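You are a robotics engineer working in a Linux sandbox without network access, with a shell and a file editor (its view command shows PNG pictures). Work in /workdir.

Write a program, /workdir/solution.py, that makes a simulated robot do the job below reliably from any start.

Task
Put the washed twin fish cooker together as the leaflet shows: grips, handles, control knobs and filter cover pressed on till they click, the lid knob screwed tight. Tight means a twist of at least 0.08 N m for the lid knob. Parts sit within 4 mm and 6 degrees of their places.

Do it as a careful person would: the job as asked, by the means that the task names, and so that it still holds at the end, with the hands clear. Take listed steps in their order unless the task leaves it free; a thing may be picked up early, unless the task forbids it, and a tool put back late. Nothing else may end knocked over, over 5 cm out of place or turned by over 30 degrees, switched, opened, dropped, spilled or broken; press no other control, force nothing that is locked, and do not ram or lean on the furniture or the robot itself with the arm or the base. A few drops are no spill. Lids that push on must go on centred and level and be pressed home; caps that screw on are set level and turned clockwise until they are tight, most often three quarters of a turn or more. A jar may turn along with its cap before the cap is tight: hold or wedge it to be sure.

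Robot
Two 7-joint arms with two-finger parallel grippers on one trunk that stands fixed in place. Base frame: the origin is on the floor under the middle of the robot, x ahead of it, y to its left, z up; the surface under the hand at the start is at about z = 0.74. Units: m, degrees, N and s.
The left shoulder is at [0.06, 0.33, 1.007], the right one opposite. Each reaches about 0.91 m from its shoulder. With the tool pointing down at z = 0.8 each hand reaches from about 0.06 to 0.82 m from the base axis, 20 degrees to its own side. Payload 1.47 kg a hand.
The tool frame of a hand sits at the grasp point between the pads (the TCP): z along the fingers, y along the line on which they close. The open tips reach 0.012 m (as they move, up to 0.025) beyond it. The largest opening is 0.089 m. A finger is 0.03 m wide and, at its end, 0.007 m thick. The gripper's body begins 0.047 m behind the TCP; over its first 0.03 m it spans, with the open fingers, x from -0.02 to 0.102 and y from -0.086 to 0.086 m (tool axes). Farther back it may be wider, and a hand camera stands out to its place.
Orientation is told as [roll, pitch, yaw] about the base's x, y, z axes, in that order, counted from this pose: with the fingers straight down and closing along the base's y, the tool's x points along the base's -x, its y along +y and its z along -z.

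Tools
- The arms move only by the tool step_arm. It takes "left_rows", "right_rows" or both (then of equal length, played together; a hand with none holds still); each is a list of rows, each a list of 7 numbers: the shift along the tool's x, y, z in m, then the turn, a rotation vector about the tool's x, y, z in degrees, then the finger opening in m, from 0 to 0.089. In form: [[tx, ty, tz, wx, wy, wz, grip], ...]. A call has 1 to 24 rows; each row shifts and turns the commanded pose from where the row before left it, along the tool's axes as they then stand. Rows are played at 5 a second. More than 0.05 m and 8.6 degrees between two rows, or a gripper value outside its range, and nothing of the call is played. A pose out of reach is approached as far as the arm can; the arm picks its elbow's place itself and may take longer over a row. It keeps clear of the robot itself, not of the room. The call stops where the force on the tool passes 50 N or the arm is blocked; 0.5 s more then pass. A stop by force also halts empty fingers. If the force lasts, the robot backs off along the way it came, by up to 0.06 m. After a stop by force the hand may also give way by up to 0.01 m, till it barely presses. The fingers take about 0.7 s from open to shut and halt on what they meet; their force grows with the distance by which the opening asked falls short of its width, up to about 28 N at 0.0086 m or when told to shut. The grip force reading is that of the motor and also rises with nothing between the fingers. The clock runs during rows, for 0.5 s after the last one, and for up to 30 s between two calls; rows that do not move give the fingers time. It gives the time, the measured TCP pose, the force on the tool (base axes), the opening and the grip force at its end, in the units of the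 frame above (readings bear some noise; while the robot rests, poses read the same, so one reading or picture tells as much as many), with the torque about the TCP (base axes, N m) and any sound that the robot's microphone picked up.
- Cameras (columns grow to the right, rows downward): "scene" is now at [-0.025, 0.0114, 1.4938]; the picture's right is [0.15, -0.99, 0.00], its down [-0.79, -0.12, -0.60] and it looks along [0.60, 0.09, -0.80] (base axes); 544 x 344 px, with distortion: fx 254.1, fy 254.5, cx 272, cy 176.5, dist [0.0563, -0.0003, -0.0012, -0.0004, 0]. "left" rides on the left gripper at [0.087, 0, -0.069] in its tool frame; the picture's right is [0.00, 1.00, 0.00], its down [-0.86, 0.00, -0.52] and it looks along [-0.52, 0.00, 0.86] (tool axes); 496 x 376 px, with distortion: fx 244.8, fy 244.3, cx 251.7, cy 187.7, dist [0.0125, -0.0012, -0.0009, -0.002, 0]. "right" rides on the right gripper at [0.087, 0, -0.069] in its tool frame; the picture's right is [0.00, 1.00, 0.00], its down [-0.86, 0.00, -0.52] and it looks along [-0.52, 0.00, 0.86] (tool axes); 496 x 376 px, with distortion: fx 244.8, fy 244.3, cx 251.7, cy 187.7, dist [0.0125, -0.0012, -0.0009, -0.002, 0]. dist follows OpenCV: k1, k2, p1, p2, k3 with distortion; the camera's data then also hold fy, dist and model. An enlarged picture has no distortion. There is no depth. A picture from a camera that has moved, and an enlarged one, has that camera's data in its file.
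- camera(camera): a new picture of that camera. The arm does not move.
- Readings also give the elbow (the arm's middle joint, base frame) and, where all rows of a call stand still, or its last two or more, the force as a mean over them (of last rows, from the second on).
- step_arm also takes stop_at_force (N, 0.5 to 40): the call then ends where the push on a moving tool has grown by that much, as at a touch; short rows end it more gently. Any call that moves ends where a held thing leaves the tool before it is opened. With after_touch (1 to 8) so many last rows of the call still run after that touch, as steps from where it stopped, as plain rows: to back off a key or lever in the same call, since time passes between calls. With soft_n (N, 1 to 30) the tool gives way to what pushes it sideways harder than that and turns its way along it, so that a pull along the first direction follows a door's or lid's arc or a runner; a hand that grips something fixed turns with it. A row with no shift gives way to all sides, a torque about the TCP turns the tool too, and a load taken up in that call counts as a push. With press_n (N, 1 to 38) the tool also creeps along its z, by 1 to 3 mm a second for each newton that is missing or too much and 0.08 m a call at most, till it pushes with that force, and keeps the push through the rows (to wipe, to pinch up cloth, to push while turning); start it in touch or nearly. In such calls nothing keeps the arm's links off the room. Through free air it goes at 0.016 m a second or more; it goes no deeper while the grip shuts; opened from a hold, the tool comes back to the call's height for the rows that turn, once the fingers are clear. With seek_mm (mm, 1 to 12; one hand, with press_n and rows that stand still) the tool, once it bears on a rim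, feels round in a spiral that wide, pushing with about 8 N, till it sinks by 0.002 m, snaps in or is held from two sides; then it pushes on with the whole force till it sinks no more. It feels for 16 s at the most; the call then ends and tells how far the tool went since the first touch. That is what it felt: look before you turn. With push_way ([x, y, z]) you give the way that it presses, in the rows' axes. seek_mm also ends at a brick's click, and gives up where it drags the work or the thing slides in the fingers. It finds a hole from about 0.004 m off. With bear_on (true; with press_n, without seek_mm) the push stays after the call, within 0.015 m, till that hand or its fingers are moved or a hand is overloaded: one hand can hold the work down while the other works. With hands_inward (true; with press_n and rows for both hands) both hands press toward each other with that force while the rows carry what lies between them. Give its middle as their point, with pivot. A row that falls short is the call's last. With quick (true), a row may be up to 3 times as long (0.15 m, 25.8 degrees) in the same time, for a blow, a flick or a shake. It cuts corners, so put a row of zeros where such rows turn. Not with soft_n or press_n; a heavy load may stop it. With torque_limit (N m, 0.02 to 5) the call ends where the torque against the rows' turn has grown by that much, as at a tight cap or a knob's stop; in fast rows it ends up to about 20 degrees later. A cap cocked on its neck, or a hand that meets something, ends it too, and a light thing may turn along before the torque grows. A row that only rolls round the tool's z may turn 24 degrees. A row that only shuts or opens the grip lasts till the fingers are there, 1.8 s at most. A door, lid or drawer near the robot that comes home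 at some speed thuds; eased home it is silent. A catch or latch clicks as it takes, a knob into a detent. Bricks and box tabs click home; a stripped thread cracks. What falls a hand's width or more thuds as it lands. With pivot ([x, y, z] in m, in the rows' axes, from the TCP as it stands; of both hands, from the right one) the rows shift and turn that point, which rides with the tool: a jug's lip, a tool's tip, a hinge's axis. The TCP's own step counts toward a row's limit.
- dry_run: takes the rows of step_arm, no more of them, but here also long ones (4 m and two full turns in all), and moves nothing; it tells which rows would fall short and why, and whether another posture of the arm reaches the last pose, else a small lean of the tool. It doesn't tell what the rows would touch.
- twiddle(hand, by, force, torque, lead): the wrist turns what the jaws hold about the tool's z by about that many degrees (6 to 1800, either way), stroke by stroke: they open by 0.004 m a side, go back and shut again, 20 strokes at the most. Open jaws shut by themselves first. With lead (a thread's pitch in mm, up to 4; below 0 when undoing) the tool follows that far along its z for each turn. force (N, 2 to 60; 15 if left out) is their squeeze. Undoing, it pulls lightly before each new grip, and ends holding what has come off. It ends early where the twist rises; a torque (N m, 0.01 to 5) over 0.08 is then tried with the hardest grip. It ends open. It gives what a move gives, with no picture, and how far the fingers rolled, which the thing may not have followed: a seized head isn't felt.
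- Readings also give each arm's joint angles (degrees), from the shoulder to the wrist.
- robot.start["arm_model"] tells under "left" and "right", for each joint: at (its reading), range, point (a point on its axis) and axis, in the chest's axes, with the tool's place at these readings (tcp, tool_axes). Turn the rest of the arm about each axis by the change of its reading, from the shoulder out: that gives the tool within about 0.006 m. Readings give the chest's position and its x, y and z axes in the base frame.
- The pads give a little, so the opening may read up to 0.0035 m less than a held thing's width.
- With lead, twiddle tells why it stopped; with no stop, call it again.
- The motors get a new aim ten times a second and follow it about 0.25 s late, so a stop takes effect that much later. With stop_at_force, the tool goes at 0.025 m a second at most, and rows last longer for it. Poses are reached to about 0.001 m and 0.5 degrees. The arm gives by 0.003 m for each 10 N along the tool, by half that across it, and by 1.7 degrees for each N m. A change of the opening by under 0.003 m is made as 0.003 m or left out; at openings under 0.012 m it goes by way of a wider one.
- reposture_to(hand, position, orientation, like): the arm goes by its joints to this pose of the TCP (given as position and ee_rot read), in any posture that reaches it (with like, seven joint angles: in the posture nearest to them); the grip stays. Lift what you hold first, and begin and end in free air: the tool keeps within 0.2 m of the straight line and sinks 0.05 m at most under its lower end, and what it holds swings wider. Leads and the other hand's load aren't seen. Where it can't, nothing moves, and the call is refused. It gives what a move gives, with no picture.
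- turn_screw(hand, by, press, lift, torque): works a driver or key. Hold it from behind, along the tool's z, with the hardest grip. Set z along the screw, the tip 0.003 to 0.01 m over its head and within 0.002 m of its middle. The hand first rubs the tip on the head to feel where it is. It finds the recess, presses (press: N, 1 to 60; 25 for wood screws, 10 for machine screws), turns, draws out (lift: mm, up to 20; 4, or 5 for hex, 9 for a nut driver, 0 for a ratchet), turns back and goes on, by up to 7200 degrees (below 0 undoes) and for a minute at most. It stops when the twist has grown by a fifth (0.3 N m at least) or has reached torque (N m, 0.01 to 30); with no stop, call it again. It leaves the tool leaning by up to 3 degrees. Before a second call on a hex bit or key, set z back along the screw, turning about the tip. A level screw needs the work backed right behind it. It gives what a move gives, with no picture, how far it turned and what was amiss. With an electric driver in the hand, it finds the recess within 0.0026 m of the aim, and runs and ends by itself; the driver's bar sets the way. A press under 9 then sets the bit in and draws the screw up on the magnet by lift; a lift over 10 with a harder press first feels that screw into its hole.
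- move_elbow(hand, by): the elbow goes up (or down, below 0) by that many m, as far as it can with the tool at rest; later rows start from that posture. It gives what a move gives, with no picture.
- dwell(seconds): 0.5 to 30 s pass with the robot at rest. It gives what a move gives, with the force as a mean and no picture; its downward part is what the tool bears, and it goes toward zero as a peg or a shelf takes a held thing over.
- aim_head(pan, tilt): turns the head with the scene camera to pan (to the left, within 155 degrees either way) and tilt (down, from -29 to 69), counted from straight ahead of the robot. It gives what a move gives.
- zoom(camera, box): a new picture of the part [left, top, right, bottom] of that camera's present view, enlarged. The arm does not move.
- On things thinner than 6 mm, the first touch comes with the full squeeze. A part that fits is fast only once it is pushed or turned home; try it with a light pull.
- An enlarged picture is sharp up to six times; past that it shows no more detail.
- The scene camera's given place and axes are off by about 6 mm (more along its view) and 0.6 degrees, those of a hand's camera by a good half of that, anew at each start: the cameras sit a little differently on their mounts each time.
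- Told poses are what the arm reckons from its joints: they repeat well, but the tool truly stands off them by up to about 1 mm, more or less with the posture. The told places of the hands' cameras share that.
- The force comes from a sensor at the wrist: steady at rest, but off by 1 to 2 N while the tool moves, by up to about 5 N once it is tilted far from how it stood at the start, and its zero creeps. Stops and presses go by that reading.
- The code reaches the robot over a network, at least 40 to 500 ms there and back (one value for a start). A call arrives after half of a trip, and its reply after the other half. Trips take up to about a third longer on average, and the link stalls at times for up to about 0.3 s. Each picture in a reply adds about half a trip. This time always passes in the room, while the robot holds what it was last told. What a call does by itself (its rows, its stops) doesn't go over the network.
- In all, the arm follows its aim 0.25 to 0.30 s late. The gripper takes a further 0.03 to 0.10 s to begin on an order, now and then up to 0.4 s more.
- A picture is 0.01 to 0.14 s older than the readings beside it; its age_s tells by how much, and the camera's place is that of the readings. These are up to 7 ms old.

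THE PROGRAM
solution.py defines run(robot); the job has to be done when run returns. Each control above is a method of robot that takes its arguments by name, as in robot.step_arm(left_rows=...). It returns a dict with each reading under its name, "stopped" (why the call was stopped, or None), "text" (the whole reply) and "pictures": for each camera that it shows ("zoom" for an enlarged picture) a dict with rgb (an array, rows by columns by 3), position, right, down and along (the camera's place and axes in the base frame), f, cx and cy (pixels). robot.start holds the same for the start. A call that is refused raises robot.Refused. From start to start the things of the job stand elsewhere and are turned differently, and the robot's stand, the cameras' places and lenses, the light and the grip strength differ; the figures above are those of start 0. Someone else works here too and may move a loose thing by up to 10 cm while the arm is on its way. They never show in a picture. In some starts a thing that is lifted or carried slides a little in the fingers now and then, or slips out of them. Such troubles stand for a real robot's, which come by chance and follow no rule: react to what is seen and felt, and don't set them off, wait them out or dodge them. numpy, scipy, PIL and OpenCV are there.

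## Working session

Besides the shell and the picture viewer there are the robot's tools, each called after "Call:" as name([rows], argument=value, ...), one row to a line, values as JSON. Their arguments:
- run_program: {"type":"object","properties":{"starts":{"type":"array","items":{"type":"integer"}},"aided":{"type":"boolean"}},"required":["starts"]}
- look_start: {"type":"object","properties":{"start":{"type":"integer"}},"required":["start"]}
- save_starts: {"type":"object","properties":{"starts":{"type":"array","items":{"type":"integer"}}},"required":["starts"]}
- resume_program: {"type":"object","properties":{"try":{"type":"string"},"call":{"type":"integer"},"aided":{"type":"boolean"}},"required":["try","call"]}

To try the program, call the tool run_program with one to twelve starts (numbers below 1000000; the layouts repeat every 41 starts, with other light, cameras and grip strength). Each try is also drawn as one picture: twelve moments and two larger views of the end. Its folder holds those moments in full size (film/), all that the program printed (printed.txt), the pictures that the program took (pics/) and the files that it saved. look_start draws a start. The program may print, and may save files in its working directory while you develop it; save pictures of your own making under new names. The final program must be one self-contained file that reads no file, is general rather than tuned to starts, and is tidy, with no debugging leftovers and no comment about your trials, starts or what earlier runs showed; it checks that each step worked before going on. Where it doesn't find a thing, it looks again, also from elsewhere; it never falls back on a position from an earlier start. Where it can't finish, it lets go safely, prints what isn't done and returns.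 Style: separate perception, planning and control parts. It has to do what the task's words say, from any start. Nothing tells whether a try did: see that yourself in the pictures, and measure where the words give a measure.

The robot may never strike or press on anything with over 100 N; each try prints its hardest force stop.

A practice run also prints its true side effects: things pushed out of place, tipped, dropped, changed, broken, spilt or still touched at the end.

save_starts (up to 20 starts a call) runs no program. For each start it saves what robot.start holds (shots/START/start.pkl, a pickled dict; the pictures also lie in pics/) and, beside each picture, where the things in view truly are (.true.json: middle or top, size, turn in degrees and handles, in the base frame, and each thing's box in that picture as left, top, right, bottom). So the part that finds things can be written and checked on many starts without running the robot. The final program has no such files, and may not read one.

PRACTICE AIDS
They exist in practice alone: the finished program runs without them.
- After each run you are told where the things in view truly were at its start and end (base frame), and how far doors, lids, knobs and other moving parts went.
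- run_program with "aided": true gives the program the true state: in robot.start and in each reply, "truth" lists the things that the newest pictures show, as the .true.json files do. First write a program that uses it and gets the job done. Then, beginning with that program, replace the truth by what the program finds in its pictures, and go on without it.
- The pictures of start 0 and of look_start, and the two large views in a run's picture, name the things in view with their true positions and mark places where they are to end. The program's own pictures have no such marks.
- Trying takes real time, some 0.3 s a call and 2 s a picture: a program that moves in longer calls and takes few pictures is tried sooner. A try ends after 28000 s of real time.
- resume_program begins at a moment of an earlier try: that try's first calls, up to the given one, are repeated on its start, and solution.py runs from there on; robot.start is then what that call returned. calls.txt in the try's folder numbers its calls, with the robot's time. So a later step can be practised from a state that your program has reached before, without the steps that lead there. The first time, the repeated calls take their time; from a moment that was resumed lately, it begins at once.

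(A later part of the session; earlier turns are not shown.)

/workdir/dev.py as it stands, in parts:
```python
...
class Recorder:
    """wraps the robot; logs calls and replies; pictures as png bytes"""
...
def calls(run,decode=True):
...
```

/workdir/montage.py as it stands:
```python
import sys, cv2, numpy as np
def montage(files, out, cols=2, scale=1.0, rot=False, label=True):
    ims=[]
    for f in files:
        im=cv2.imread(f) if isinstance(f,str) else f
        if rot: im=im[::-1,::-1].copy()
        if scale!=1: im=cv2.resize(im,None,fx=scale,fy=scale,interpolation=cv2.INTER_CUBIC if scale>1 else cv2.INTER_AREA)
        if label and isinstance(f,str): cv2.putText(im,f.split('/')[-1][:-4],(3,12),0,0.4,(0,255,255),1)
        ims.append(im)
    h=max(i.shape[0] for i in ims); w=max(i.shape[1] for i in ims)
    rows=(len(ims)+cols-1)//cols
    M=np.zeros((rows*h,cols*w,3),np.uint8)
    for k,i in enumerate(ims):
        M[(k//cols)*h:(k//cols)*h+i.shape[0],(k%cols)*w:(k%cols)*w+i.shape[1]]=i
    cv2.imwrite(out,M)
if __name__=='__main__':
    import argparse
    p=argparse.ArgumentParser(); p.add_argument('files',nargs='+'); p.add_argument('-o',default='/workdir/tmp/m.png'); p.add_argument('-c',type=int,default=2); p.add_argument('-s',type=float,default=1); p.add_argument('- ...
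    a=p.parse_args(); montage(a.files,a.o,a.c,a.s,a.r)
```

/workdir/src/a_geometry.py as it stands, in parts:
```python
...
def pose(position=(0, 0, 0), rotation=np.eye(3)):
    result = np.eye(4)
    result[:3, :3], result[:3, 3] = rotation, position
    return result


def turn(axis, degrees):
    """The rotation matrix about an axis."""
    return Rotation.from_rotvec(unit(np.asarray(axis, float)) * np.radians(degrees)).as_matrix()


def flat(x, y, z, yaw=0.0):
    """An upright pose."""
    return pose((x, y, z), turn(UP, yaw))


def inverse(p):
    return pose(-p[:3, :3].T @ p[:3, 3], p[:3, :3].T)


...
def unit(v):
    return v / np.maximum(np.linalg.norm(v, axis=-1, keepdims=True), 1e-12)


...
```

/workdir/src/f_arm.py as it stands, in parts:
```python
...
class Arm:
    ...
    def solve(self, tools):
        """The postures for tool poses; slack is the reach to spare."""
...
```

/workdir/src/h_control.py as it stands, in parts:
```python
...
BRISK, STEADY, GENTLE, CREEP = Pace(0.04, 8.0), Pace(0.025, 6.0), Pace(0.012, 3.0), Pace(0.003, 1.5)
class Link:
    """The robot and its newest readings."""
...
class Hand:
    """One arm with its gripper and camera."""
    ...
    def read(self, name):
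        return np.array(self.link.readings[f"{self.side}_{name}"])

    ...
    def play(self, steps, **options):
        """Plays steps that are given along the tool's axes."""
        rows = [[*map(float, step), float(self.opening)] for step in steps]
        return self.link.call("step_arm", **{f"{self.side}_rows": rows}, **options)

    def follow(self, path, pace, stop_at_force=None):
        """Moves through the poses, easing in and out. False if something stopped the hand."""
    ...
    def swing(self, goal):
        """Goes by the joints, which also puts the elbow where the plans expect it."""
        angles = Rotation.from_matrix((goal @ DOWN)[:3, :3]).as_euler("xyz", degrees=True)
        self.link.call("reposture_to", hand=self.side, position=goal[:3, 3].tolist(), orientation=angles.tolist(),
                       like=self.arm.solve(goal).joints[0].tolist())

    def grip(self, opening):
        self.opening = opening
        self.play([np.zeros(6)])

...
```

Call:
run_program(starts=[0,1,2,3,4,5,6,7,8,9], aided=true)

```text
start 0: the program ran to its end; ended at 29 s after 26 calls; force stops 0; side effects: none; picture: runs/020_start0/film.png
truly, at the start (base frame, m): fish cooker housing middle [0.631, 0.26, 0.802], turned -82.0 degrees; enamel oil pot middle [0.592, 0.857, 0.798], turned -174.0 degrees; heater unit middle [0.524, 0.561, 0.817], turned -92.0 degrees; element guard middle [0.53, -0.365, 0.778], turned 173.0 degrees; small fry basket middle [0.358, 0.142, 0.787], turned 98.0 degrees; small fry basket middle [0.339, -0.268, 0.795], turned 0.0 degrees; drip cup middle [0.344, 0.645, 0.768], turned -45.0 degrees; fish cooker lid middle [0.536, -0.055, 0.763], turned 0.0 degrees; grease filter middle [0.74, -0.13, 0.752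], turned 0.0 degrees; charcoal filter middle [0.74, -0.2, 0.752], turned 0.0 degrees; red heat knob middle [0.284, 0.913, 0.755], turned -131.0 degrees; white timer knob middle [0.327, 0.796, 0.756], turned 178.0 degrees; basket handle middle [0.713, -0.013, 0.757], turned 0.0 degrees; side grip middle [0.332, 0.593, 0.76], turned -92.0 degrees; basket handle middle [0.767, -0.013, 0.757], turned 0.0 degrees; side grip middle [0.342, 0.493, 0.76], turned -36.0 degrees
truly, at the end (base frame, m): fish cooker housing middle [0.631, 0.26, 0.802], turned -82.0 degrees; enamel oil pot middle [0.592, 0.857, 0.798], turned -174.0 degrees; heater unit middle [0.524, 0.561, 0.817], turned -92.0 degrees; element guard middle [0.53, -0.365, 0.778], turned 173.0 degrees; small fry basket middle [0.358, 0.142, 0.787], turned 98.0 degrees; small fry basket middle [0.339, -0.268, 0.795], turned 0.0 degrees; fish cooker lid middle [0.536, -0.055, 0.763], turned 0.0 degrees; grease filter middle [0.74, -0.13, 0.752], turned 0.0 degrees; charcoal filter middle [0.74, -0.2, 0.752], turned 0.0 degrees; basket handle middle [0.713, -0.013, 0.757], turned 0.0 degrees; side grip middle [0.332, 0.593, 0.76], turned -92.0 degrees; basket handle middle [0.767, -0.013, 0.757], turned 0.0 degrees; side grip middle [0.342, 0.493, 0.76], turned -36.0 degrees; filter cover middle [0.74, -0.278, 0.754], turned 0.0 degrees; lid knob middle [0.689, -0.346, 0.762], turned 171.0 degrees; narrow blue board middle [0.74, -0.165, 0.744], turned -90.0 degrees
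right .0004], [0.0002, 0.0004, 1.0]]
head pan, tilt: [8.4, 52.8]
stops so far: 1
stopped in row 3 (right hand): the arm was blocked (forearm on something outside); the commanded pose is now the measured one
left leant on something, up to 13 N
chest position: [0.0003, 0.0004, 1.0071]
chest axes: [[1.0, -0.0001, -0.0001], [0.0001, 1.0, -0.0004], [0.0001, 0.0004, 1.0]]
head pan, tilt: [8.4, 52.8]
stops so far: 1
left orearm leant on something, up to 11 N
chest position: [0.0003, 0.0004, 1.0071]
chest axes: [[1.0, 0.0, -0.0001], [0.0, 1.0, -0.0004], [0.0001, 0.0004, 1.0]]
head pan, tilt: [8.4, 52.8]
stops so far: 1
left right forearm leant on something, up to 13 N
chest position: [0.0002, 0.0004, 1.0071]
chest axes: [[1.0, 0.0, 0.0], [0.0, 1.0, -0.0004], [0.0, 0.0004, 1.0]]
head pan, tilt: [8.4, 52.8]
stops so far: 1
left right forearm leant on something, up to 14 N
chest position: [0.0002, 0.0005, 1.0071]
chest axes: [[1.0, 0.0, 0.0], [0.0, 1.0, -0.0004], [0.0, 0.0004, 1.0]]
head pan, tilt: [8.4, 52.8]
stops so far: 1

start 1: the program ran to its end; ended at 32 s after 26 calls; force stops 0; side effects: none; picture: runs/020_start1/film.png
truly, at the start (base frame, m): fish cooker housing middle [0.561, 0.213, 0.802], turned 161.0 degrees; enamel oil pot middle [0.47, 0.771, 0.798], turned 102.0 degrees; heater unit middle [0.489, 0.5, 0.817], turned -90.0 degrees; element guard middle [0.462, -0.407, 0.778], turned 116.0 degrees; small fry basket middle [0.275, -0.1, 0.795], turned 0.0 degrees; small fry basket middle [0.275, -0.32, 0.795], turned 0.0 degrees; drip cup middle [0.291, 0.675, 0.768], turned -76.0 degrees; fish cooker lid middle [0.472, -0.106, 0.763], turned 0.0 degrees; grease filter middle [0.691, -0.176, 0.752], turned -3.0 degrees; charcoal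 filter middle [0.705, -0.256, 0.752], turned 133.0 degrees; red heat knob middle [0.29, 0.861, 0.753], turned 23.0 degrees; white timer knob middle [0.234, 0.783, 0.754], turned 155.0 degrees; basket handle middle [0.67, -0.058, 0.757], turned -3.0 degrees; side grip middle [0.292, 0.543, 0.76], turned -4.0 degrees; basket handle middle [0.721, -0.073, 0.757], turned 176.0 degrees; side grip middle [0.254, 0.429, 0.76], turned -67.0 degrees
truly, at the end (base frame, m): fish cooker housing middle [0.561, 0.213, 0.802], turned 161.0 degrees; enamel oil pot middle [0.47, 0.771, 0.798], turned 102.0 degrees; heater unit middle [0.489, 0.5, 0.817], turned -90.0 degrees; element guard middle [0.462, -0.407, 0.778], turned 116.0 degrees; small fry basket middle [0.275, -0.1, 0.795], turned 0.0 degrees; small fry basket middle [0.275, -0.32, 0.795], turned 0.0 degrees; fish cooker lid middle [0.472, -0.106, 0.763], turned 0.0 degrees; grease filter middle [0.691, -0.176, 0.752], turned -3.0 degrees; charcoal filter middle [0.705, -0.256, 0.752], turned 133.0 degrees; basket handle middle [0.67, -0.058, 0.757], turned -3.0 degrees; side grip middle [0.292, 0.543, 0.76], turned -4.0 degrees; basket handle middle [0.721, -0.073, 0.757], turned 176.0 degrees; side grip middle [0.254, 0.429, 0.76], turned -67.0 degrees; filter cover middle [0.695, -0.348, 0.754], turned 9.0 degrees; lid knob middle [0.695, -0.489, 0.754], turned -124.0 degrees; narrow blue board middle [0.689, -0.211, 0.744], turned -93.0 degrees
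right , 1.0, 0.0], [0.0, 0.0, 1.0]]
head pan, tilt: [12.0, 57.5]
stops so far: 1
stopped in row 5 (right hand): the arm was blocked (forearm on something outside); the commanded pose is now the measured one
left turn about the tool's z of: [170.0, -170.0]
chest position: [-0.0001, 0.0001, 1.007]
chest axes: [[1.0, -0.0001, 0.0], [0.0001, 1.0, 0.0], [0.0, 0.0, 1.0]]
head pan, tilt: [12.0, 57.5]
stops so far: 1
left llow a turn about the tool's z of: [230.0, -230.0]
chest position: [-0.0001, 0.0001, 1.007]
chest axes: [[1.0, 0.0, 0.0], [0.0, 1.0, 0.0], [0.0, 0.0, 1.0]]
head pan, tilt: [12.0, 57.5]
stops so far: 1
left turn about the tool's z of: [170.0, -210.0]
chest position: [-0.0001, 0.0001, 1.007]
chest axes: [[1.0, -0.0001, 0.0], [0.0001, 1.0, 0.0], [0.0, 0.0, 1.0]]
head pan, tilt: [12.0, 57.5]
stops so far: 1
left llow a turn about the tool's z of: [220.0, -220.0]
chest position: [-0.0001, 0.0001, 1.007]
chest axes: [[1.0, 0.0, 0.0], [0.0, 1.0, 0.0], [0.0, 0.0, 1.0]]
head pan, tilt: [12.0, 57.5]
stops so far: 1

start 2: the program ran to its end; ended at 30 s after 26 calls; force stops 0; side effects: pressed on wallx- with the arm or base; picture: runs/020_start2/film.png
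truly, at the start (base frame, m): fish cooker housing middle [0.62, 0.245, 0.802], turned 168.0 degrees; enamel oil pot middle [0.593, 0.855, 0.798], turned -71.0 degrees; heater unit middle [0.557, 0.576, 0.817], turned -87.0 degrees; element guard middle [0.484, -0.308, 0.778], turned 98.0 degrees; small fry basket middle [0.335, -0.073, 0.795], turned -2.0 degrees; small fry basket middle [0.329, -0.266, 0.795], turned -2.0 degrees; drip cup middle [0.367, 0.684, 0.768], turned -89.0 degrees; fish cooker lid middle [0.532, -0.059, 0.763], turned -2.0 degrees; grease filter middle [0.723, -0.135, 0.752], turned -87.0 degrees; charcoal filter middle [0.751, -0.203, 0.752], turned 2.0 degrees; red heat knob middle [0.419, 0.851, 0.756], turned 22.0 degrees; white timer knob middle [0.356, 0.88, 0.756], turned 80.0 degrees; basket handle middle [0.717, -0.017, 0.757], turned 2.0 degrees; side grip middle [0.331, 0.574, 0.76], turned -37.0 degrees; basket handle middle [0.771, -0.015, 0.757], turned 2.0 degrees; side grip middle [0.299, 0.389, 0.752], turned -173.0 degrees
truly, at the end (base frame, m): fish cooker housing middle [0.62, 0.245, 0.802], turned 168.0 degrees; enamel oil pot middle [0.593, 0.855, 0.798], turned -71.0 degrees; heater unit middle [0.557, 0.576, 0.817], turned -87.0 degrees; element guard middle [0.484, -0.308, 0.778], turned 98.0 degrees; small fry basket middle [0.335, -0.073, 0.795], turned -2.0 degrees; small fry basket middle [0.329, -0.266, 0.795], turned -2.0 degrees; fish cooker lid middle [0.532, -0.059, 0.763], turned -2.0 degrees; grease filter middle [0.723, -0.135, 0.752], turned -87.0 degrees; charcoal filter middle [0.751, -0.203, 0.752], turned 2.0 degrees; basket handle middle [0.717, -0.017, 0.757], turned 2.0 degrees; side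 grip middle [0.331, 0.574, 0.76], turned -37.0 degrees; basket handle middle [0.771, -0.015, 0.757], turned 2.0 degrees; side grip middle [0.299, 0.389, 0.752], turned -173.0 degrees; filter cover middle [0.754, -0.28, 0.754], turned 2.0 degrees; lid knob middle [0.692, -0.403, 0.754], turned 25.0 degrees; narrow blue board middle [0.75, -0.168, 0.744], turned -88.0 degrees
right 5, 56.1]
hardest press of base, trunk or arm so far: 218 N
stops so far: 1
stopped in row 3 (right hand): the arm was blocked (forearm on something outside); the commanded pose is now the measured one
left : [-0.0001, 0.0004, 1.0071]
chest axes: [[1.0, 0.0, -0.0002], [0.0, 1.0, -0.0006], [0.0002, 0.0006, 1.0]]
head pan, tilt: [12.6, 56.1]
hardest press of base, trunk or arm so far: 218 N
stops so far: 1
left est position: [0.0, 0.0003, 1.007]
chest axes: [[1.0, 0.0, 0.0], [0.0, 1.0, -0.0002], [0.0, 0.0002, 1.0]]
head pan, tilt: [12.6, 56.1]
hardest press of base, trunk or arm so far: 218 N
stops so far: 1
left est position: [0.0, 0.0002, 1.007]
chest axes: [[1.0, 0.0, 0.0], [0.0, 1.0, -0.0002], [0.0, 0.0002, 1.0]]
head pan, tilt: [12.6, 56.1]
hardest press of base, trunk or arm so far: 218 N
stops so far: 1
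left est position: [0.0, 0.0003, 1.007]
chest axes: [[1.0, 0.0, 0.0], [0.0, 1.0, -0.0002], [0.0, 0.0002, 1.0]]
head pan, tilt: [12.6, 56.1]
hardest press of base, trunk or arm so far: 218 N
stops so far: 1

start 3: the program ran to its end; ended at 31 s after 26 calls; force stops 0; side effects: none; picture: runs/020_start3/film.png
truly, at the start (base frame, m): fish cooker housing middle [0.56, 0.237, 0.802], turned 91.0 degrees; enamel oil pot middle [0.521, 0.821, 0.798], turned -14.0 degrees; heater unit middle [0.488, 0.55, 0.817], turned -90.0 degrees; element guard middle [0.482, -0.359, 0.778], turned -52.0 degrees; small fry basket middle [0.281, -0.055, 0.795], turned 1.0 degrees; small fry basket middle [0.285, -0.275, 0.795], turned 1.0 degrees; drip cup middle [0.242, 0.68, 0.768], turned -122.0 degrees; fish cooker lid middle [0.478, -0.059, 0.763], turned 1.0 degrees; grease filter middle [0.68, -0.133, 0.752], turned 1.0 degrees; charcoal filter middle [0.727, -0.206, 0.752], turned 87.0 degrees; red heat knob middle [0.228, 0.856, 0.753], turned 21.0 degrees; white timer knob middle [0.28, 0.764, 0.756], turned -51.0 degrees; basket handle middle [0.652, -0.016, 0.757], turned 1.0 degrees; side grip middle [0.347, 0.42, 0.757], turned 176.0 degrees; basket handle middle [0.706, -0.015, 0.757], turned 1.0 degrees; side grip middle [0.261, 0.397, 0.752], turned -65.0 degrees
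truly, at the end (base frame, m): fish cooker housing middle [0.56, 0.237, 0.802], turned 91.0 degrees; heater unit middle [0.488, 0.55, 0.817], turned -90.0 degrees; element guard middle [0.482, -0.359, 0.778], turned -52.0 degrees; small fry basket middle [0.281, -0.055, 0.795], turned 1.0 degrees; small fry basket middle [0.285, -0.275, 0.795], turned 1.0 degrees; drip cup middle [0.242, 0.68, 0.768], turned -122.0 degrees; fish cooker lid middle [0.478, -0.059, 0.763], turned 1.0 degrees; grease filter middle [0.68, -0.133, 0.752], turned 1.0 degrees; charcoal filter middle [0.727, -0.206, 0.752], turned 87.0 degrees; basket handle middle [0.652, -0.016, 0.757], turned 1.0 degrees; side grip middle [0.347, 0.42, 0.757], turned 176.0 degrees; basket handle middle [0.706, -0.015, 0.757], turned 1.0 degrees; side grip middle [0.261, 0.397, 0.752], turned -65.0 degrees; filter cover middle [0.683, -0.281, 0.754], turned 1.0 degrees; lid knob middle [0.699, -0.447, 0.754], turned 109.0 degrees; narrow blue board middle [0.681, -0.168, 0.744], turned -89.0 degrees
right 0005], [0.0002, 0.0005, 1.0]]
head pan, tilt: [11.1, 56.4]
stops so far: 1
stopped in row 3 (right hand): the arm was blocked (forearm on something outside); the commanded pose is now the measured one
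left leant on something, up to 14 N
chest position: [0.0001, 0.0002, 1.007]
chest axes: [[1.0, -0.0001, -0.0001], [0.0001, 1.0, -0.0004], [0.0001, 0.0004, 1.0]]
head pan, tilt: [11.1, 56.4]
stops so far: 1
left t forearm leant on something, up to 12 N
chest position: [0.0, 0.0003, 1.007]
chest axes: [[1.0, 0.0, -0.0001], [0.0, 1.0, -0.0004], [0.0001, 0.0004, 1.0]]
head pan, tilt: [11.1, 56.4]
stops so far: 1
left orearm leant on something, up to 13 N
chest position: [0.0001, 0.0002, 1.007]
chest axes: [[1.0, 0.0, -0.0001], [0.0, 1.0, -0.0004], [0.0001, 0.0004, 1.0]]
head pan, tilt: [11.1, 56.4]
stops so far: 1
left t forearm leant on something, up to 14 N
chest position: [0.0, 0.0003, 1.007]
chest axes: [[1.0, 0.0, -0.0001], [0.0, 1.0, -0.0004], [0.0001, 0.0004, 1.0]]
head pan, tilt: [11.1, 56.4]
stops so far: 1

start 4: the program ran to its end; ended at 36 s after 26 calls; force stops 0; side effects: none; picture: runs/020_start4/film.png
truly, at the start (base frame, m): fish cooker housing middle [0.513, 0.244, 0.802], turned -15.0 degrees; enamel oil pot middle [0.522, 0.864, 0.798], turned -18.0 degrees; heater unit middle [0.509, 0.589, 0.817], turned -82.0 degrees; element guard middle [0.491, -0.369, 0.778], turned -16.0 degrees; small fry basket middle [0.289, -0.048, 0.795], turned 0.0 degrees; small fry basket middle [0.289, -0.268, 0.795], turned 0.0 degrees; drip cup middle [0.281, 0.633, 0.768], turned -80.0 degrees; fish cooker lid middle [0.486, -0.055, 0.763], turned 0.0 degrees; grease filter middle [0.69, -0.13, 0.752], turned 0.0 degrees; charcoal filter middle [0.69, -0.2, 0.752], turned 0.0 degrees; red heat knob middle [0.238, 0.902, 0.756], turned -42.0 degrees; white timer knob middle [0.312, 0.835, 0.756], turned -142.0 degrees; basket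 handle middle [0.663, -0.013, 0.757], turned 0.0 degrees; side grip middle [0.314, 0.588, 0.76], turned -82.0 degrees; basket handle middle [0.717, -0.013, 0.757], turned 0.0 degrees; side grip middle [0.311, 0.504, 0.76], turned -48.0 degrees
truly, at the end (base frame, m): fish cooker housing middle [0.513, 0.244, 0.802], turned -15.0 degrees; enamel oil pot middle [0.522, 0.864, 0.798], turned -18.0 degrees; heater unit middle [0.509, 0.589, 0.817], turned -82.0 degrees; element guard middle [0.491, -0.369, 0.778], turned -16.0 degrees; small fry basket middle [0.289, -0.048, 0.795], turned 0.0 degrees; small fry basket middle [0.289, -0.268, 0.795], turned 0.0 degrees; drip cup middle [0.281, 0.633, 0.768], turned -80.0 degrees; fish cooker lid middle [0.486, -0.055, 0.763], turned 0.0 degrees; grease filter middle [0.69, -0.13, 0.752], turned 0.0 degrees; charcoal filter middle [0.69, -0.2, 0.752], turned 0.0 degrees; basket handle middle [0.663, -0.013, 0.757], turned 0.0 degrees; side grip middle [0.314, 0.588, 0.76], turned -82.0 degrees; basket handle middle [0.717, -0.013, 0.757], turned 0.0 degrees; side grip middle [0.311, 0.504, 0.76], turned -48.0 degrees; filter cover middle [0.663, -0.282, 0.754], turned 92.0 degrees; lid knob middle [0.705, -0.372, 0.762], turned -87.0 degrees
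right 0.0001], [0.0, -0.0001, 1.0]]
head pan, tilt: [11.1, 56.1]
stops so far: 1
stopped in row 3 (right hand): the arm was blocked (forearm on something outside); the commanded pose is now the measured one
left low a turn about the tool's z of: [170.0, -170.0]
chest position: [-0.0, 0.0, 1.007]
chest axes: [[1.0, -0.0001, 0.0], [0.0001, 1.0, 0.0], [0.0, 0.0, 1.0]]
head pan, tilt: [11.1, 56.1]
stops so far: 1
left ints allow a turn about the tool's z of: [230.0, -230.0]
chest position: [-0.0, 0.0, 1.007]
chest axes: [[1.0, 0.0, 0.0], [0.0, 1.0, 0.0], [0.0, 0.0, 1.0]]
head pan, tilt: [11.1, 56.1]
stops so far: 1
left low a turn about the tool's z of: [170.0, -210.0]
chest position: [-0.0, 0.0, 1.007]
chest axes: [[1.0, -0.0001, 0.0], [0.0001, 1.0, 0.0], [0.0, 0.0, 1.0]]
head pan, tilt: [11.1, 56.1]
stops so far: 1
left ints allow a turn about the tool's z of: [220.0, -220.0]
chest position: [-0.0, 0.0, 1.007]
chest axes: [[1.0, 0.0, 0.0], [0.0, 1.0, 0.0], [0.0, 0.0, 1.0]]
head pan, tilt: [11.1, 56.1]
stops so far: 1

start 5: the program ran to its end; ended at 32 s after 26 calls; force stops 0; side effects: none; picture: runs/020_start5/film.png
truly, at the start (base frame, m): fish cooker housing middle [0.582, 0.253, 0.802], turned -94.0 degrees; enamel oil pot middle [0.473, 0.827, 0.798], turned 6.0 degrees; heater unit middle [0.506, 0.589, 0.817], turned -84.0 degrees; element guard middle [0.508, -0.363, 0.778], turned -166.0 degrees; small fry basket middle [0.281, -0.059, 0.795], turned 1.0 degrees; small fry basket middle [0.285, -0.279, 0.795], turned 1.0 degrees; drip cup middle [0.341, 0.668, 0.768], turned -4.0 degrees; fish cooker lid middle [0.478, -0.061, 0.763], turned 1.0 degrees; grease filter middle [0.69, -0.13, 0.752], turned 0.0 degrees; charcoal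 filter middle [0.69, -0.2, 0.752], turned 0.0 degrees; red heat knob middle [0.261, 0.907, 0.756], turned 36.0 degrees; white timer knob middle [0.284, 0.813, 0.756], turned -84.0 degrees; basket handle middle [0.663, -0.013, 0.757], turned 0.0 degrees; side grip middle [0.283, 0.396, 0.752], turned -7.0 degrees; basket handle middle [0.717, -0.013, 0.757], turned 0.0 degrees; side grip middle [0.281, 0.534, 0.76], turned -174.0 degrees
truly, at the end (base frame, m): fish cooker housing middle [0.582, 0.253, 0.802], turned -94.0 degrees; enamel oil pot middle [0.473, 0.827, 0.798], turned 6.0 degrees; heater unit middle [0.506, 0.589, 0.817], turned -84.0 degrees; element guard middle [0.508, -0.363, 0.778], turned -166.0 degrees; small fry basket middle [0.281, -0.059, 0.795], turned 1.0 degrees; small fry basket middle [0.285, -0.279, 0.795], turned 1.0 degrees; fish cooker lid middle [0.478, -0.061, 0.763], turned 1.0 degrees; grease filter middle [0.69, -0.13, 0.752], turned 0.0 degrees; charcoal filter middle [0.69, -0.2, 0.752], turned 0.0 degrees; basket handle middle [0.663, -0.013, 0.757], turned 0.0 degrees; side grip middle [0.283, 0.396, 0.752], turned -7.0 degrees; basket handle middle [0.717, -0.013, 0.757], turned 0.0 degrees; side grip middle [0.281, 0.534, 0.76], turned -174.0 degrees; filter cover middle [0.69, -0.278, 0.754], turned 0.0 degrees; lid knob middle [0.704, -0.344, 0.762], turned 164.0 degrees; narrow blue board middle [0.69, -0.165, 0.744], turned -90.0 degrees
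right 0005], [0.0001, 0.0005, 1.0]]
head pan, tilt: [11.0, 56.2]
stops so far: 1
stopped in row 3 (right hand): the arm was blocked (forearm on something outside); the commanded pose is now the measured one
left rearm leant on something, up to 14 N
chest position: [0.0001, 0.0004, 1.0071]
chest axes: [[1.0, 0.0, -0.0001], [0.0, 1.0, -0.0004], [0.0001, 0.0004, 1.0]]
head pan, tilt: [11.0, 56.2]
stops so far: 1
left rearm leant on something, up to 12 N
chest position: [0.0001, 0.0004, 1.0071]
chest axes: [[1.0, 0.0, -0.0001], [0.0, 1.0, -0.0004], [0.0001, 0.0004, 1.0]]
head pan, tilt: [11.0, 56.2]
stops so far: 1
left rearm leant on something, up to 13 N
chest position: [0.0001, 0.0004, 1.0071]
chest axes: [[1.0, 0.0, -0.0001], [0.0, 1.0, -0.0004], [0.0001, 0.0004, 1.0]]
head pan, tilt: [11.0, 56.2]
stops so far: 1
left  forearm leant on something, up to 15 N
chest position: [0.0, 0.0004, 1.0071]
chest axes: [[1.0, 0.0, -0.0001], [0.0, 1.0, -0.0004], [0.0001, 0.0004, 1.0]]
head pan, tilt: [11.0, 56.2]
stops so far: 1

start 6: the program ran to its end; ended at 26 s after 26 calls; force stops 0; side effects: none; picture: runs/020_start6/film.png
truly, at the start (base frame, m): fish cooker housing middle [0.608, 0.229, 0.802], turned 174.0 degrees; enamel oil pot middle [0.625, 0.766, 0.798], turned -104.0 degrees; heater unit middle [0.538, 0.5, 0.817], turned -90.0 degrees; element guard middle [0.516, -0.395, 0.778], turned 117.0 degrees; small fry basket middle [0.335, -0.089, 0.795], turned 0.0 degrees; small fry basket middle [0.336, -0.309, 0.795], turned 0.0 degrees; drip cup middle [0.337, 0.683, 0.768], turned 72.0 degrees; fish cooker lid middle [0.532, -0.095, 0.763], turned 0.0 degrees; grease filter middle [0.723, -0.175, 0.752], turned 179.0 degrees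; charcoal filter middle [0.697, -0.3, 0.752], turned -22.0 degrees; red heat knob middle [0.401, 0.74, 0.756], turned 18.0 degrees; white timer knob middle [0.449, 0.798, 0.756], turned -19.0 degrees; basket handle middle [0.713, -0.063, 0.757], turned 0.0 degrees; side grip middle [0.323, 0.323, 0.752], turned -41.0 degrees; basket handle middle [0.767, -0.063, 0.757], turned 0.0 degrees; side grip middle [0.324, 0.467, 0.76], turned 13.0 degrees
truly, at the end (base frame, m): fish cooker housing middle [0.608, 0.229, 0.802], turned 174.0 degrees; enamel oil pot middle [0.625, 0.766, 0.798], turned -104.0 degrees; heater unit middle [0.538, 0.5, 0.817], turned -90.0 degrees; element guard middle [0.516, -0.395, 0.778], turned 117.0 degrees; small fry basket middle [0.335, -0.089, 0.795], turned 0.0 degrees; small fry basket middle [0.336, -0.309, 0.795], turned 0.0 degrees; fish cooker lid middle [0.532, -0.095, 0.763], turned 0.0 degrees; grease filter middle [0.723, -0.175, 0.752], turned 179.0 degrees; charcoal filter middle [0.697, -0.3, 0.752], turned -22.0 degrees; basket handle middle [0.713, -0.063, 0.757], turned 0.0 degrees; side grip middle [0.323, 0.323, 0.752], turned -41.0 degrees; basket handle middle [0.767, -0.063, 0.757], turned 0.0 degrees; side grip middle [0.324, 0.467, 0.76], turned 13.0 degrees; filter cover middle [0.726, -0.38, 0.754], turned 90.0 degrees; lid knob middle [0.87, -0.415, 0.754], turned 101.0 degrees; long cream board middle [0.472, -0.205, 0.744], turned -90.0 degrees
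right .0002, 1.0]]
head pan, tilt: [8.6, 53.6]
hardest press of base, trunk or arm so far: 71 N
stops so far: 1
stopped in row 5 (right hand): the arm was blocked; the commanded pose is now the measured one
left t position: [0.0001, -0.0002, 1.007]
chest axes: [[1.0, -0.0001, 0.0], [0.0001, 1.0, 0.0], [0.0, 0.0, 1.0]]
head pan, tilt: [8.6, 53.6]
hardest press of base, trunk or arm so far: 71 N
stops so far: 1
left 0]
chest position: [0.0001, -0.0002, 1.007]
chest axes: [[1.0, 0.0, 0.0], [0.0, 1.0, 0.0], [0.0, 0.0, 1.0]]
head pan, tilt: [8.6, 53.6]
hardest press of base, trunk or arm so far: 71 N
stops so far: 1
left 0]
chest position: [0.0001, -0.0002, 1.007]
chest axes: [[1.0, 0.0, 0.0], [0.0, 1.0, 0.0], [0.0, 0.0, 1.0]]
head pan, tilt: [8.6, 53.6]
hardest press of base, trunk or arm so far: 71 N
stops so far: 1
left 0]
chest position: [0.0001, -0.0002, 1.007]
chest axes: [[1.0, 0.0, 0.0], [0.0, 1.0, 0.0], [0.0, 0.0, 1.0]]
head pan, tilt: [8.6, 53.6]
hardest press of base, trunk or arm so far: 71 N
stops so far: 1

start 7: the program ran to its end; ended at 31 s after 26 calls; force stops 0; side effects: none; picture: runs/020_start7/film.png
truly, at the start (base frame, m): fish cooker housing middle [0.538, 0.257, 0.802], turned -90.0 degrees; enamel oil pot middle [0.544, 0.831, 0.798], turned -1.0 degrees; heater unit middle [0.492, 0.563, 0.817], turned -91.0 degrees; element guard middle [0.504, -0.295, 0.778], turned -78.0 degrees; small fry basket middle [0.289, -0.048, 0.795], turned 0.0 degrees; small fry basket middle [0.276, -0.266, 0.795], turned -14.0 degrees; drip cup middle [0.238, 0.74, 0.766], turned 109.0 degrees; fish cooker lid middle [0.486, -0.055, 0.763], turned 0.0 degrees; grease filter middle [0.729, -0.13, 0.752], turned 97.0 degrees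; charcoal filter middle [0.69, -0.2, 0.752], turned 0.0 degrees; red heat knob middle [0.307, 0.821, 0.756], turned 95.0 degrees; basket handle middle [0.663, -0.013, 0.757], turned 0.0 degrees; side grip middle [0.272, 0.458, 0.759], turned 121.0 degrees; basket handle middle [0.71, 0.107, 0.754], turned -173.0 degrees; side grip middle [0.355, 0.394, 0.752], turned -19.0 degrees; filter cover middle [0.711, -0.316, 0.754], turned 151.0 degrees
truly, at the end (base frame, m): fish cooker housing middle [0.538, 0.257, 0.802], turned -90.0 degrees; enamel oil pot middle [0.544, 0.831, 0.798], turned -1.0 degrees; heater unit middle [0.492, 0.563, 0.817], turned -91.0 degrees; element guard middle [0.504, -0.295, 0.778], turned -78.0 degrees; small fry basket middle [0.289, -0.048, 0.795], turned 0.0 degrees; small fry basket middle [0.276, -0.266, 0.795], turned -14.0 degrees; fish cooker lid middle [0.486, -0.055, 0.763], turned 0.0 degrees; grease filter middle [0.729, -0.13, 0.752], turned 97.0 degrees; charcoal filter middle [0.69, -0.2, 0.752], turned 0.0 degrees; basket handle middle [0.663, -0.013, 0.757], turned 0.0 degrees; side grip middle [0.272, 0.458, 0.759], turned 121.0 degrees; basket handle middle [0.71, 0.107, 0.754], turned -173.0 degrees; side grip middle [0.355, 0.394, 0.752], turned -19.0 degrees; filter cover middle [0.711, -0.316, 0.754], turned 151.0 degrees; lid knob middle [0.711, -0.407, 0.754], turned -13.0 degrees; narrow blue board middle [0.69, -0.165, 0.744], turned -90.0 degrees
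right 0006], [0.0001, 0.0006, 1.0]]
head pan, tilt: [16.6, 57.0]
stops so far: 1
stopped in row 3 (right hand): the arm was blocked (forearm on something outside); the commanded pose is now the measured one
left leant on something, up to 23 N
chest position: [0.0001, 0.0007, 1.007]
chest axes: [[1.0, -0.0001, -0.0001], [0.0001, 1.0, -0.0007], [0.0001, 0.0007, 1.0]]
head pan, tilt: [16.6, 57.0]
stops so far: 1
left orearm leant on something, up to 22 N
chest position: [0.0001, 0.0007, 1.007]
chest axes: [[1.0, 0.0, -0.0002], [0.0, 1.0, -0.0006], [0.0002, 0.0006, 1.0]]
head pan, tilt: [16.6, 57.0]
stops so far: 1
left orearm leant on something, up to 19 N
chest position: [0.0001, 0.0006, 1.007]
chest axes: [[1.0, 0.0, -0.0001], [0.0, 1.0, -0.0006], [0.0001, 0.0006, 1.0]]
head pan, tilt: [16.6, 57.0]
stops so far: 1
left orearm leant on something, up to 19 N
chest position: [0.0001, 0.0007, 1.007]
chest axes: [[1.0, 0.0, -0.0001], [0.0, 1.0, -0.0006], [0.0001, 0.0006, 1.0]]
head pan, tilt: [16.6, 57.0]
stops so far: 1

start 8: the program ran to its end; ended at 38 s after 26 calls; force stops 0; side effects: none; picture: runs/020_start8/film.png
truly, at the start (base frame, m): fish cooker housing middle [0.563, 0.191, 0.802], turned -93.0 degrees; enamel oil pot middle [0.52, 0.765, 0.798], turned -138.0 degrees; heater unit middle [0.484, 0.501, 0.817], turned -91.0 degrees; element guard middle [0.501, -0.412, 0.778], turned 59.0 degrees; small fry basket middle [0.289, -0.073, 0.795], turned -2.0 degrees; small fry basket middle [0.289, -0.318, 0.795], turned 0.0 degrees; drip cup middle [0.29, 0.615, 0.768], turned -63.0 degrees; fish cooker lid middle [0.486, -0.105, 0.763], turned 0.0 degrees; grease filter middle [0.69, -0.18, 0.752], turned 0.0 degrees;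 charcoal filter middle [0.69, -0.25, 0.752], turned 0.0 degrees; red heat knob middle [0.252, 0.826, 0.756], turned -80.0 degrees; white timer knob middle [0.279, 0.719, 0.756], turned 178.0 degrees; basket handle middle [0.663, -0.063, 0.757], turned 0.0 degrees; side grip middle [0.321, 0.336, 0.752], turned 45.0 degrees; basket handle middle [0.717, -0.063, 0.757], turned 0.0 degrees; side grip middle [0.307, 0.518, 0.76], turned 118.0 degrees
truly, at the end (base frame, m): fish cooker housing middle [0.563, 0.191, 0.802], turned -93.0 degrees; enamel oil pot middle [0.52, 0.765, 0.798], turned -138.0 degrees; heater unit middle [0.484, 0.501, 0.817], turned -91.0 degrees; element guard middle [0.501, -0.412, 0.778], turned 59.0 degrees; small fry basket middle [0.289, -0.073, 0.795], turned -2.0 degrees; small fry basket middle [0.289, -0.318, 0.795], turned 0.0 degrees; drip cup middle [0.29, 0.615, 0.768], turned -63.0 degrees; fish cooker lid middle [0.486, -0.105, 0.763], turned 0.0 degrees; grease filter middle [0.69, -0.18, 0.752], turned 0.0 degrees; charcoal filter middle [0.69, -0.25, 0.752], turned 0.0 degrees; basket handle middle [0.663, -0.063, 0.757], turned 0.0 degrees; side grip middle [0.321, 0.336, 0.752], turned 45.0 degrees; basket handle middle [0.717, -0.063, 0.757], turned 0.0 degrees; side grip middle [0.307, 0.518, 0.76], turned 118.0 degrees; filter cover middle [0.69, -0.328, 0.754], turned 0.0 degrees; lid knob middle [0.707, -0.434, 0.762], turned 125.0 degrees
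right  0.0001], [0.0, -0.0001, 1.0]]
head pan, tilt: [9.0, 55.4]
stops so far: 1
stopped in row 5 (right hand): the arm was blocked (forearm on something outside); the commanded pose is now the measured one
left  turn about the tool's z of: [170.0, -170.0]
chest position: [0.0001, -0.0001, 1.007]
chest axes: [[1.0, -0.0001, 0.0], [0.0001, 1.0, 0.0], [0.0, 0.0, 1.0]]
head pan, tilt: [9.0, 55.4]
stops so far: 1
left allow a turn about the tool's z of: [230.0, -230.0]
chest position: [0.0001, -0.0001, 1.007]
chest axes: [[1.0, 0.0, 0.0], [0.0, 1.0, 0.0], [0.0, 0.0, 1.0]]
head pan, tilt: [9.0, 55.4]
stops so far: 1
left  turn about the tool's z of: [170.0, -210.0]
chest position: [0.0001, -0.0001, 1.007]
chest axes: [[1.0, -0.0001, 0.0], [0.0001, 1.0, 0.0], [0.0, 0.0, 1.0]]
head pan, tilt: [9.0, 55.4]
stops so far: 1
left allow a turn about the tool's z of: [220.0, -220.0]
chest position: [0.0001, -0.0001, 1.007]
chest axes: [[1.0, 0.0, 0.0], [0.0, 1.0, 0.0], [0.0, 0.0, 1.0]]
head pan, tilt: [9.0, 55.4]
stops so far: 1

start 9: the program ran to its end; ended at 24 s after 26 calls; force stops 0; side effects: none; picture: runs/020_start9/film.png
truly, at the start (base frame, m): fish cooker housing middle [0.557, 0.243, 0.802], turned -88.0 degrees; enamel oil pot middle [0.469, 0.823, 0.798], turned -99.0 degrees; heater unit middle [0.491, 0.553, 0.817], turned -95.0 degrees; element guard middle [0.471, -0.332, 0.778], turned -96.0 degrees; small fry basket middle [0.289, -0.048, 0.795], turned 0.0 degrees; small fry basket middle [0.307, -0.25, 0.795], turned 170.0 degrees; drip cup middle [0.353, 0.657, 0.768], turned 174.0 degrees; fish cooker lid middle [0.513, -0.046, 0.76], turned 0.0 degrees; grease filter middle [0.69, -0.13, 0.752], turned 0.0 degrees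; charcoal filter middle [0.657, -0.256, 0.752], turned -100.0 degrees; red heat knob middle [0.259, 0.838, 0.755], turned 146.0 degrees; white timer knob middle [0.313, 0.91, 0.756], turned 58.0 degrees; basket handle middle [0.663, -0.013, 0.757], turned 0.0 degrees; side grip middle [0.323, 0.495, 0.76], turned 160.0 degrees; basket handle middle [0.719, -0.019, 0.757], turned 173.0 degrees; side grip middle [0.275, 0.377, 0.752], turned -141.0 degrees
truly, at the end (base frame, m): fish cooker housing middle [0.557, 0.243, 0.802], turned -88.0 degrees; enamel oil pot middle [0.469, 0.823, 0.798], turned -99.0 degrees; heater unit middle [0.491, 0.553, 0.817], turned -95.0 degrees; element guard middle [0.471, -0.332, 0.778], turned -96.0 degrees; small fry basket middle [0.289, -0.048, 0.795], turned 0.0 degrees; small fry basket middle [0.307, -0.25, 0.795], turned 170.0 degrees; fish cooker lid middle [0.513, -0.046, 0.76], turned 0.0 degrees; grease filter middle [0.69, -0.13, 0.752], turned 0.0 degrees; charcoal filter middle [0.657, -0.256, 0.752], turned -100.0 degrees; basket handle middle [0.663, -0.013, 0.757], turned 0.0 degrees; side grip middle [0.323, 0.495, 0.76], turned 160.0 degrees; basket handle middle [0.719, -0.019, 0.757], turned 173.0 degrees; side grip middle [0.275, 0.377, 0.752], turned -141.0 degrees; filter cover middle [0.759, -0.382, 0.751], turned 111.0 degrees; lid knob middle [0.664, -0.369, 0.762], turned -132.0 degrees; narrow blue board middle [0.69, -0.165, 0.744], turned -90.0 degrees
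right 0004], [0.0002, 0.0004, 1.0]]
head pan, tilt: [12.2, 56.6]
stops so far: 1
stopped in row 3 (right hand): the arm was blocked (forearm on something outside); the commanded pose is now the measured one
left rearm leant on something, up to 13 N
chest position: [0.0001, 0.0003, 1.0071]
chest axes: [[1.0, 0.0, -0.0001], [0.0, 1.0, -0.0004], [0.0001, 0.0004, 1.0]]
head pan, tilt: [12.2, 56.6]
stops so far: 1
left rearm leant on something, up to 11 N
chest position: [0.0001, 0.0003, 1.0071]
chest axes: [[1.0, 0.0, -0.0001], [0.0, 1.0, -0.0004], [0.0001, 0.0004, 1.0]]
head pan, tilt: [12.2, 56.6]
stops so far: 1
left rearm leant on something, up to 12 N
chest position: [0.0001, 0.0003, 1.0071]
chest axes: [[1.0, 0.0, -0.0001], [0.0, 1.0, -0.0004], [0.0001, 0.0004, 1.0]]
head pan, tilt: [12.2, 56.6]
stops so far: 1
left  right forearm leant on something, up to 13 N
chest position: [-0.0, 0.0003, 1.0071]
chest axes: [[1.0, 0.0, 0.0], [0.0, 1.0, -0.0004], [0.0, 0.0004, 1.0]]
head pan, tilt: [12.2, 56.6]
stops so far: 1
```

```bash
cd /workdir
cat > tmp/t.py <<'E'
import sys; sys.path.insert(0,'/workdir')
import dev,pickle
for f in ('a_geometry','f_arm'): exec(open(f'/workdir/src/{f}.py').read())
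DOWN=pose(rotation=np.diag([-1.,1,-1]))
for n in (2,6):
    C=dev.calls(f'020_start{n}',False)
    for name,kw,r in C:
        if kw.get('hand')=='right' or 'right_rows' in kw: print(name,len(kw.get('right_rows',[])),r['right_position'],r['right_ee_rot'],r['right_joint angles'],r['right_elbow'],r['stopped'] and r['stopped'][:30])
for n in range(10):
    C=dev.calls(f'020_start{n}',False); T={}
    for name,kw,r in C:
        tr=r.get('truth') or []
        for t in (tr['things'] if isinstance(tr,dict) else tr):
            if t['name']=='lid knob': T[tuple(t['centre'])]=t
    print(n,[(t['centre'],t['size'],t['yaw'],t['tilt'],t['foot_top_z']) for t in T.values()])
E
python3 tmp/t.py
```

```text
reposture_to 0 [0.6604, -0.0589, 1.0889] [-0.2, 28.2, -155.7] [64.9, 20.4, -49.2, 88.8, 22.1, 50.3, -13.1] [0.1531, -0.225, 1.2701] None
step_arm 1 [0.6604, -0.0593, 1.0889] [-0.2, 28.2, -155.7] [64.9, 20.4, -49.2, 88.8, 22.1, 50.3, -13.1] [0.1531, -0.225, 1.2701] None
step_arm 10 [0.6354, -0.3028, 1.0909] [0.4, 28.0, -177.1] [68.6, -4.3, -64.0, 109.2, -6.5, 44.8, 4.4] [0.104, -0.3461, 1.3009] None
step_arm 10 [0.6134, -0.2991, 1.0841] [2.0, 27.3, -175.5] [64.8, -10.9, -57.1, 113.8, -16.6, 45.7, 10.8] [0.0881, -0.3741, 1.2998] stopped in row 3 (right hand):
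reposture_to 0 [0.6596, -0.0581, 1.0882] [0.0, 28.1, -155.6] [65.7, 20.7, -50.1, 88.8, 22.4, 50.4, -13.1] [0.1521, -0.223, 1.269] None
step_arm 1 [0.6592, -0.058, 1.0883] [0.0, 28.2, -155.5] [65.8, 20.6, -50.1, 88.9, 22.4, 50.4, -13.2] [0.1518, -0.2241, 1.269] None
step_arm 10 [0.634, -0.3024, 1.0885] [0.0, 27.8, -177.4] [64.7, -4.0, -60.3, 109.5, -5.6, 44.7, 4.0] [0.104, -0.344, 1.3007] None
step_arm 10 [0.5493, -0.2837, 1.0859] [1.2, 28.2, -173.4] [53.8, -25.0, -41.2, 125.3, -26.9, 47.8, 18.7] [0.036, -0.4208, 1.2888] stopped in row 5 (right hand):
0 []
1 []
2 []
3 []
4 []
5 []
6 []
7 []
8 []
9 []
```

```bash
cd /workdir && cat > tmp/t.py <<'E'
import sys; sys.path.insert(0,'/workdir')
import dev,numpy as np,cv2
from montage import montage
C=dev.calls('020_start2',False)
print([(name,type(r.get('truth')).__name__,len(r.get('truth') or [])) for name,kw,r in C if r.get('pictures')][:6])
print([t['name'][:9] for t in C[12][2]['truth']] if C[12][2].get('truth') else C[12][0])
K={1:(0.695,-0.489),2:(.692,-.403),3:(.699,-.447),6:(.87,-.415),7:(.711,-.407),9:(.759,-.382)}
ims=[]
for n,k in K.items():
    C=dev.calls(f'020_start{n}')
    ps=[p for name,kw,r in C[1:] for p in (r.get('pictures') or {}).values()]
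    for p in (ps[5],ps[4]):
        d=np.array([*k,0.754])-p['position']; z=d@p['along']; u=p['cx']+p['f']*(d@p['right'])/z; v=p['cy']+p['f']*(d@p['down'])/z
        r=0.1*p['f']/z
        if r/2<u<496-r/2 and r/2<v<376-r/2: break
    M=np.array([[r/150,0,u-r],[0,r/150,v-r]]); ims.append(cv2.warpAffine(p['rgb'][...,::-1].copy(),M,(300,300),flags=cv2.WARP_INVERSE_MAP|cv2.INTER_CUBIC))
montage(ims,'tmp/m.png',6)
E
python3 tmp/t.py
```

```text
[('start', 'list', 16), ('camera', 'list', 16), ('zoom', 'list', 16), ('camera', 'list', 16), ('zoom', 'list', 16), ('camera', 'list', 16)]
['fish cook', 'enamel oi', 'heater un', 'element g', 'small fry', 'small fry', 'drip cup', 'fish cook', 'grease fi', 'charcoal ', 'red heat ', 'white tim', 'basket ha', 'side grip', 'basket ha', 'side grip']
```

View /workdir/tmp/m.png

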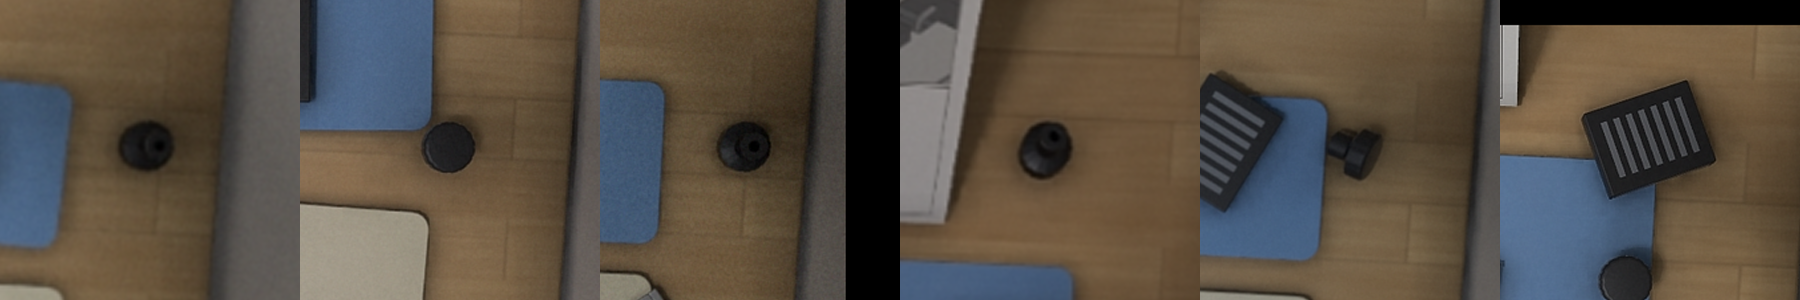

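```bash
cd /workdir
cat > solution.py <<'E'
import sys; sys.path.insert(0,'/workdir')
import dev
for f in ('a_geometry','f_arm'): exec(open(f'/workdir/src/{f}.py').read())
DOWN=pose(rotation=np.diag([-1.,1,-1])); WIDEST=0.089
class Camera:
    def __init__(s,p,t): s.mount=inverse(t)@pose(p['position'],np.array([p['right'],p['down'],p['along']]).T)
exec(open('/workdir/src/h_control.py').read())
def tool(p,z,x): z=unit(np.array(z,float)); x=np.array(x,float); return pose(p,np.c_[x,np.cross(z,x),z])
def run(robot):
    robot=dev.Recorder(robot); link=Link(robot)
    L,R=Hand(link,Arm(robot.start,'left',0)),Hand(link,Arm(robot.start,'right',20))
    def say(h): print(h.side,h.tool[:3,3].round(4),h.read('joint angles').tolist(),[l[:90] for l in link.readings['text'].split('\n') if not l.startswith(('left_','right_','chest','head','clock','left joints','right joints'))])
    L.swing(flat(0.45,0.45,1.08,180)@DOWN)
    R.swing(pose((0.66,-0.06,1.088),turn(UP,24)@turn((0,1,0),-28)@turn(UP,180)@DOWN[:3,:3]))
    Rt=tool((0.52,-0.02,1.05),(0,1,0),(0,0,1)); print(R.arm.solve(Rt).joints.round()); R.swing(Rt); R.play([np.zeros(6)]); say(R)
    robot.aim_head(pan=-10,tilt=40)
    for w in (0.089,0.05,0.018):
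        R.grip(w); robot.zoom(camera='scene',box=[170,107,374,236])
    Rt=tool((0.52,-0.02,1.05),(0,1,0),(0,0,1))@flat(0,0,0,90); R.follow([Rt],BRISK); say(R); robot.zoom(camera='scene',box=[170,107,374,236])
    Rt=tool((0.52,-0.02,1.05),(0,1,0),(0,0,1)); R.follow([Rt],BRISK)
    Lt=tool((0.52,0.15,1.05),(0,-1,0),(1,0,0)); print(L.arm.solve(Lt).joints.round()); L.swing(Lt); L.grip(0.05); say(L); robot.camera(camera='left')
    L.follow([tool((0.52,-0.02+0.025+0.024+0.005,1.05),(0,-1,0),(1,0,0))],GENTLE,5); say(L); robot.camera(camera='left'); robot.zoom(camera='scene',box=[170,107,374,236])
    L.follow([tool((0.52,-0.02+0.025+0.024-0.008,1.05),(0,-1,0),(1,0,0))],GENTLE,5); say(L); L.grip(0.034); say(L); L.grip(0.05)
    L.follow([Lt],GENTLE); robot.camera(camera='scene')
E
```

```text
(no output)
```

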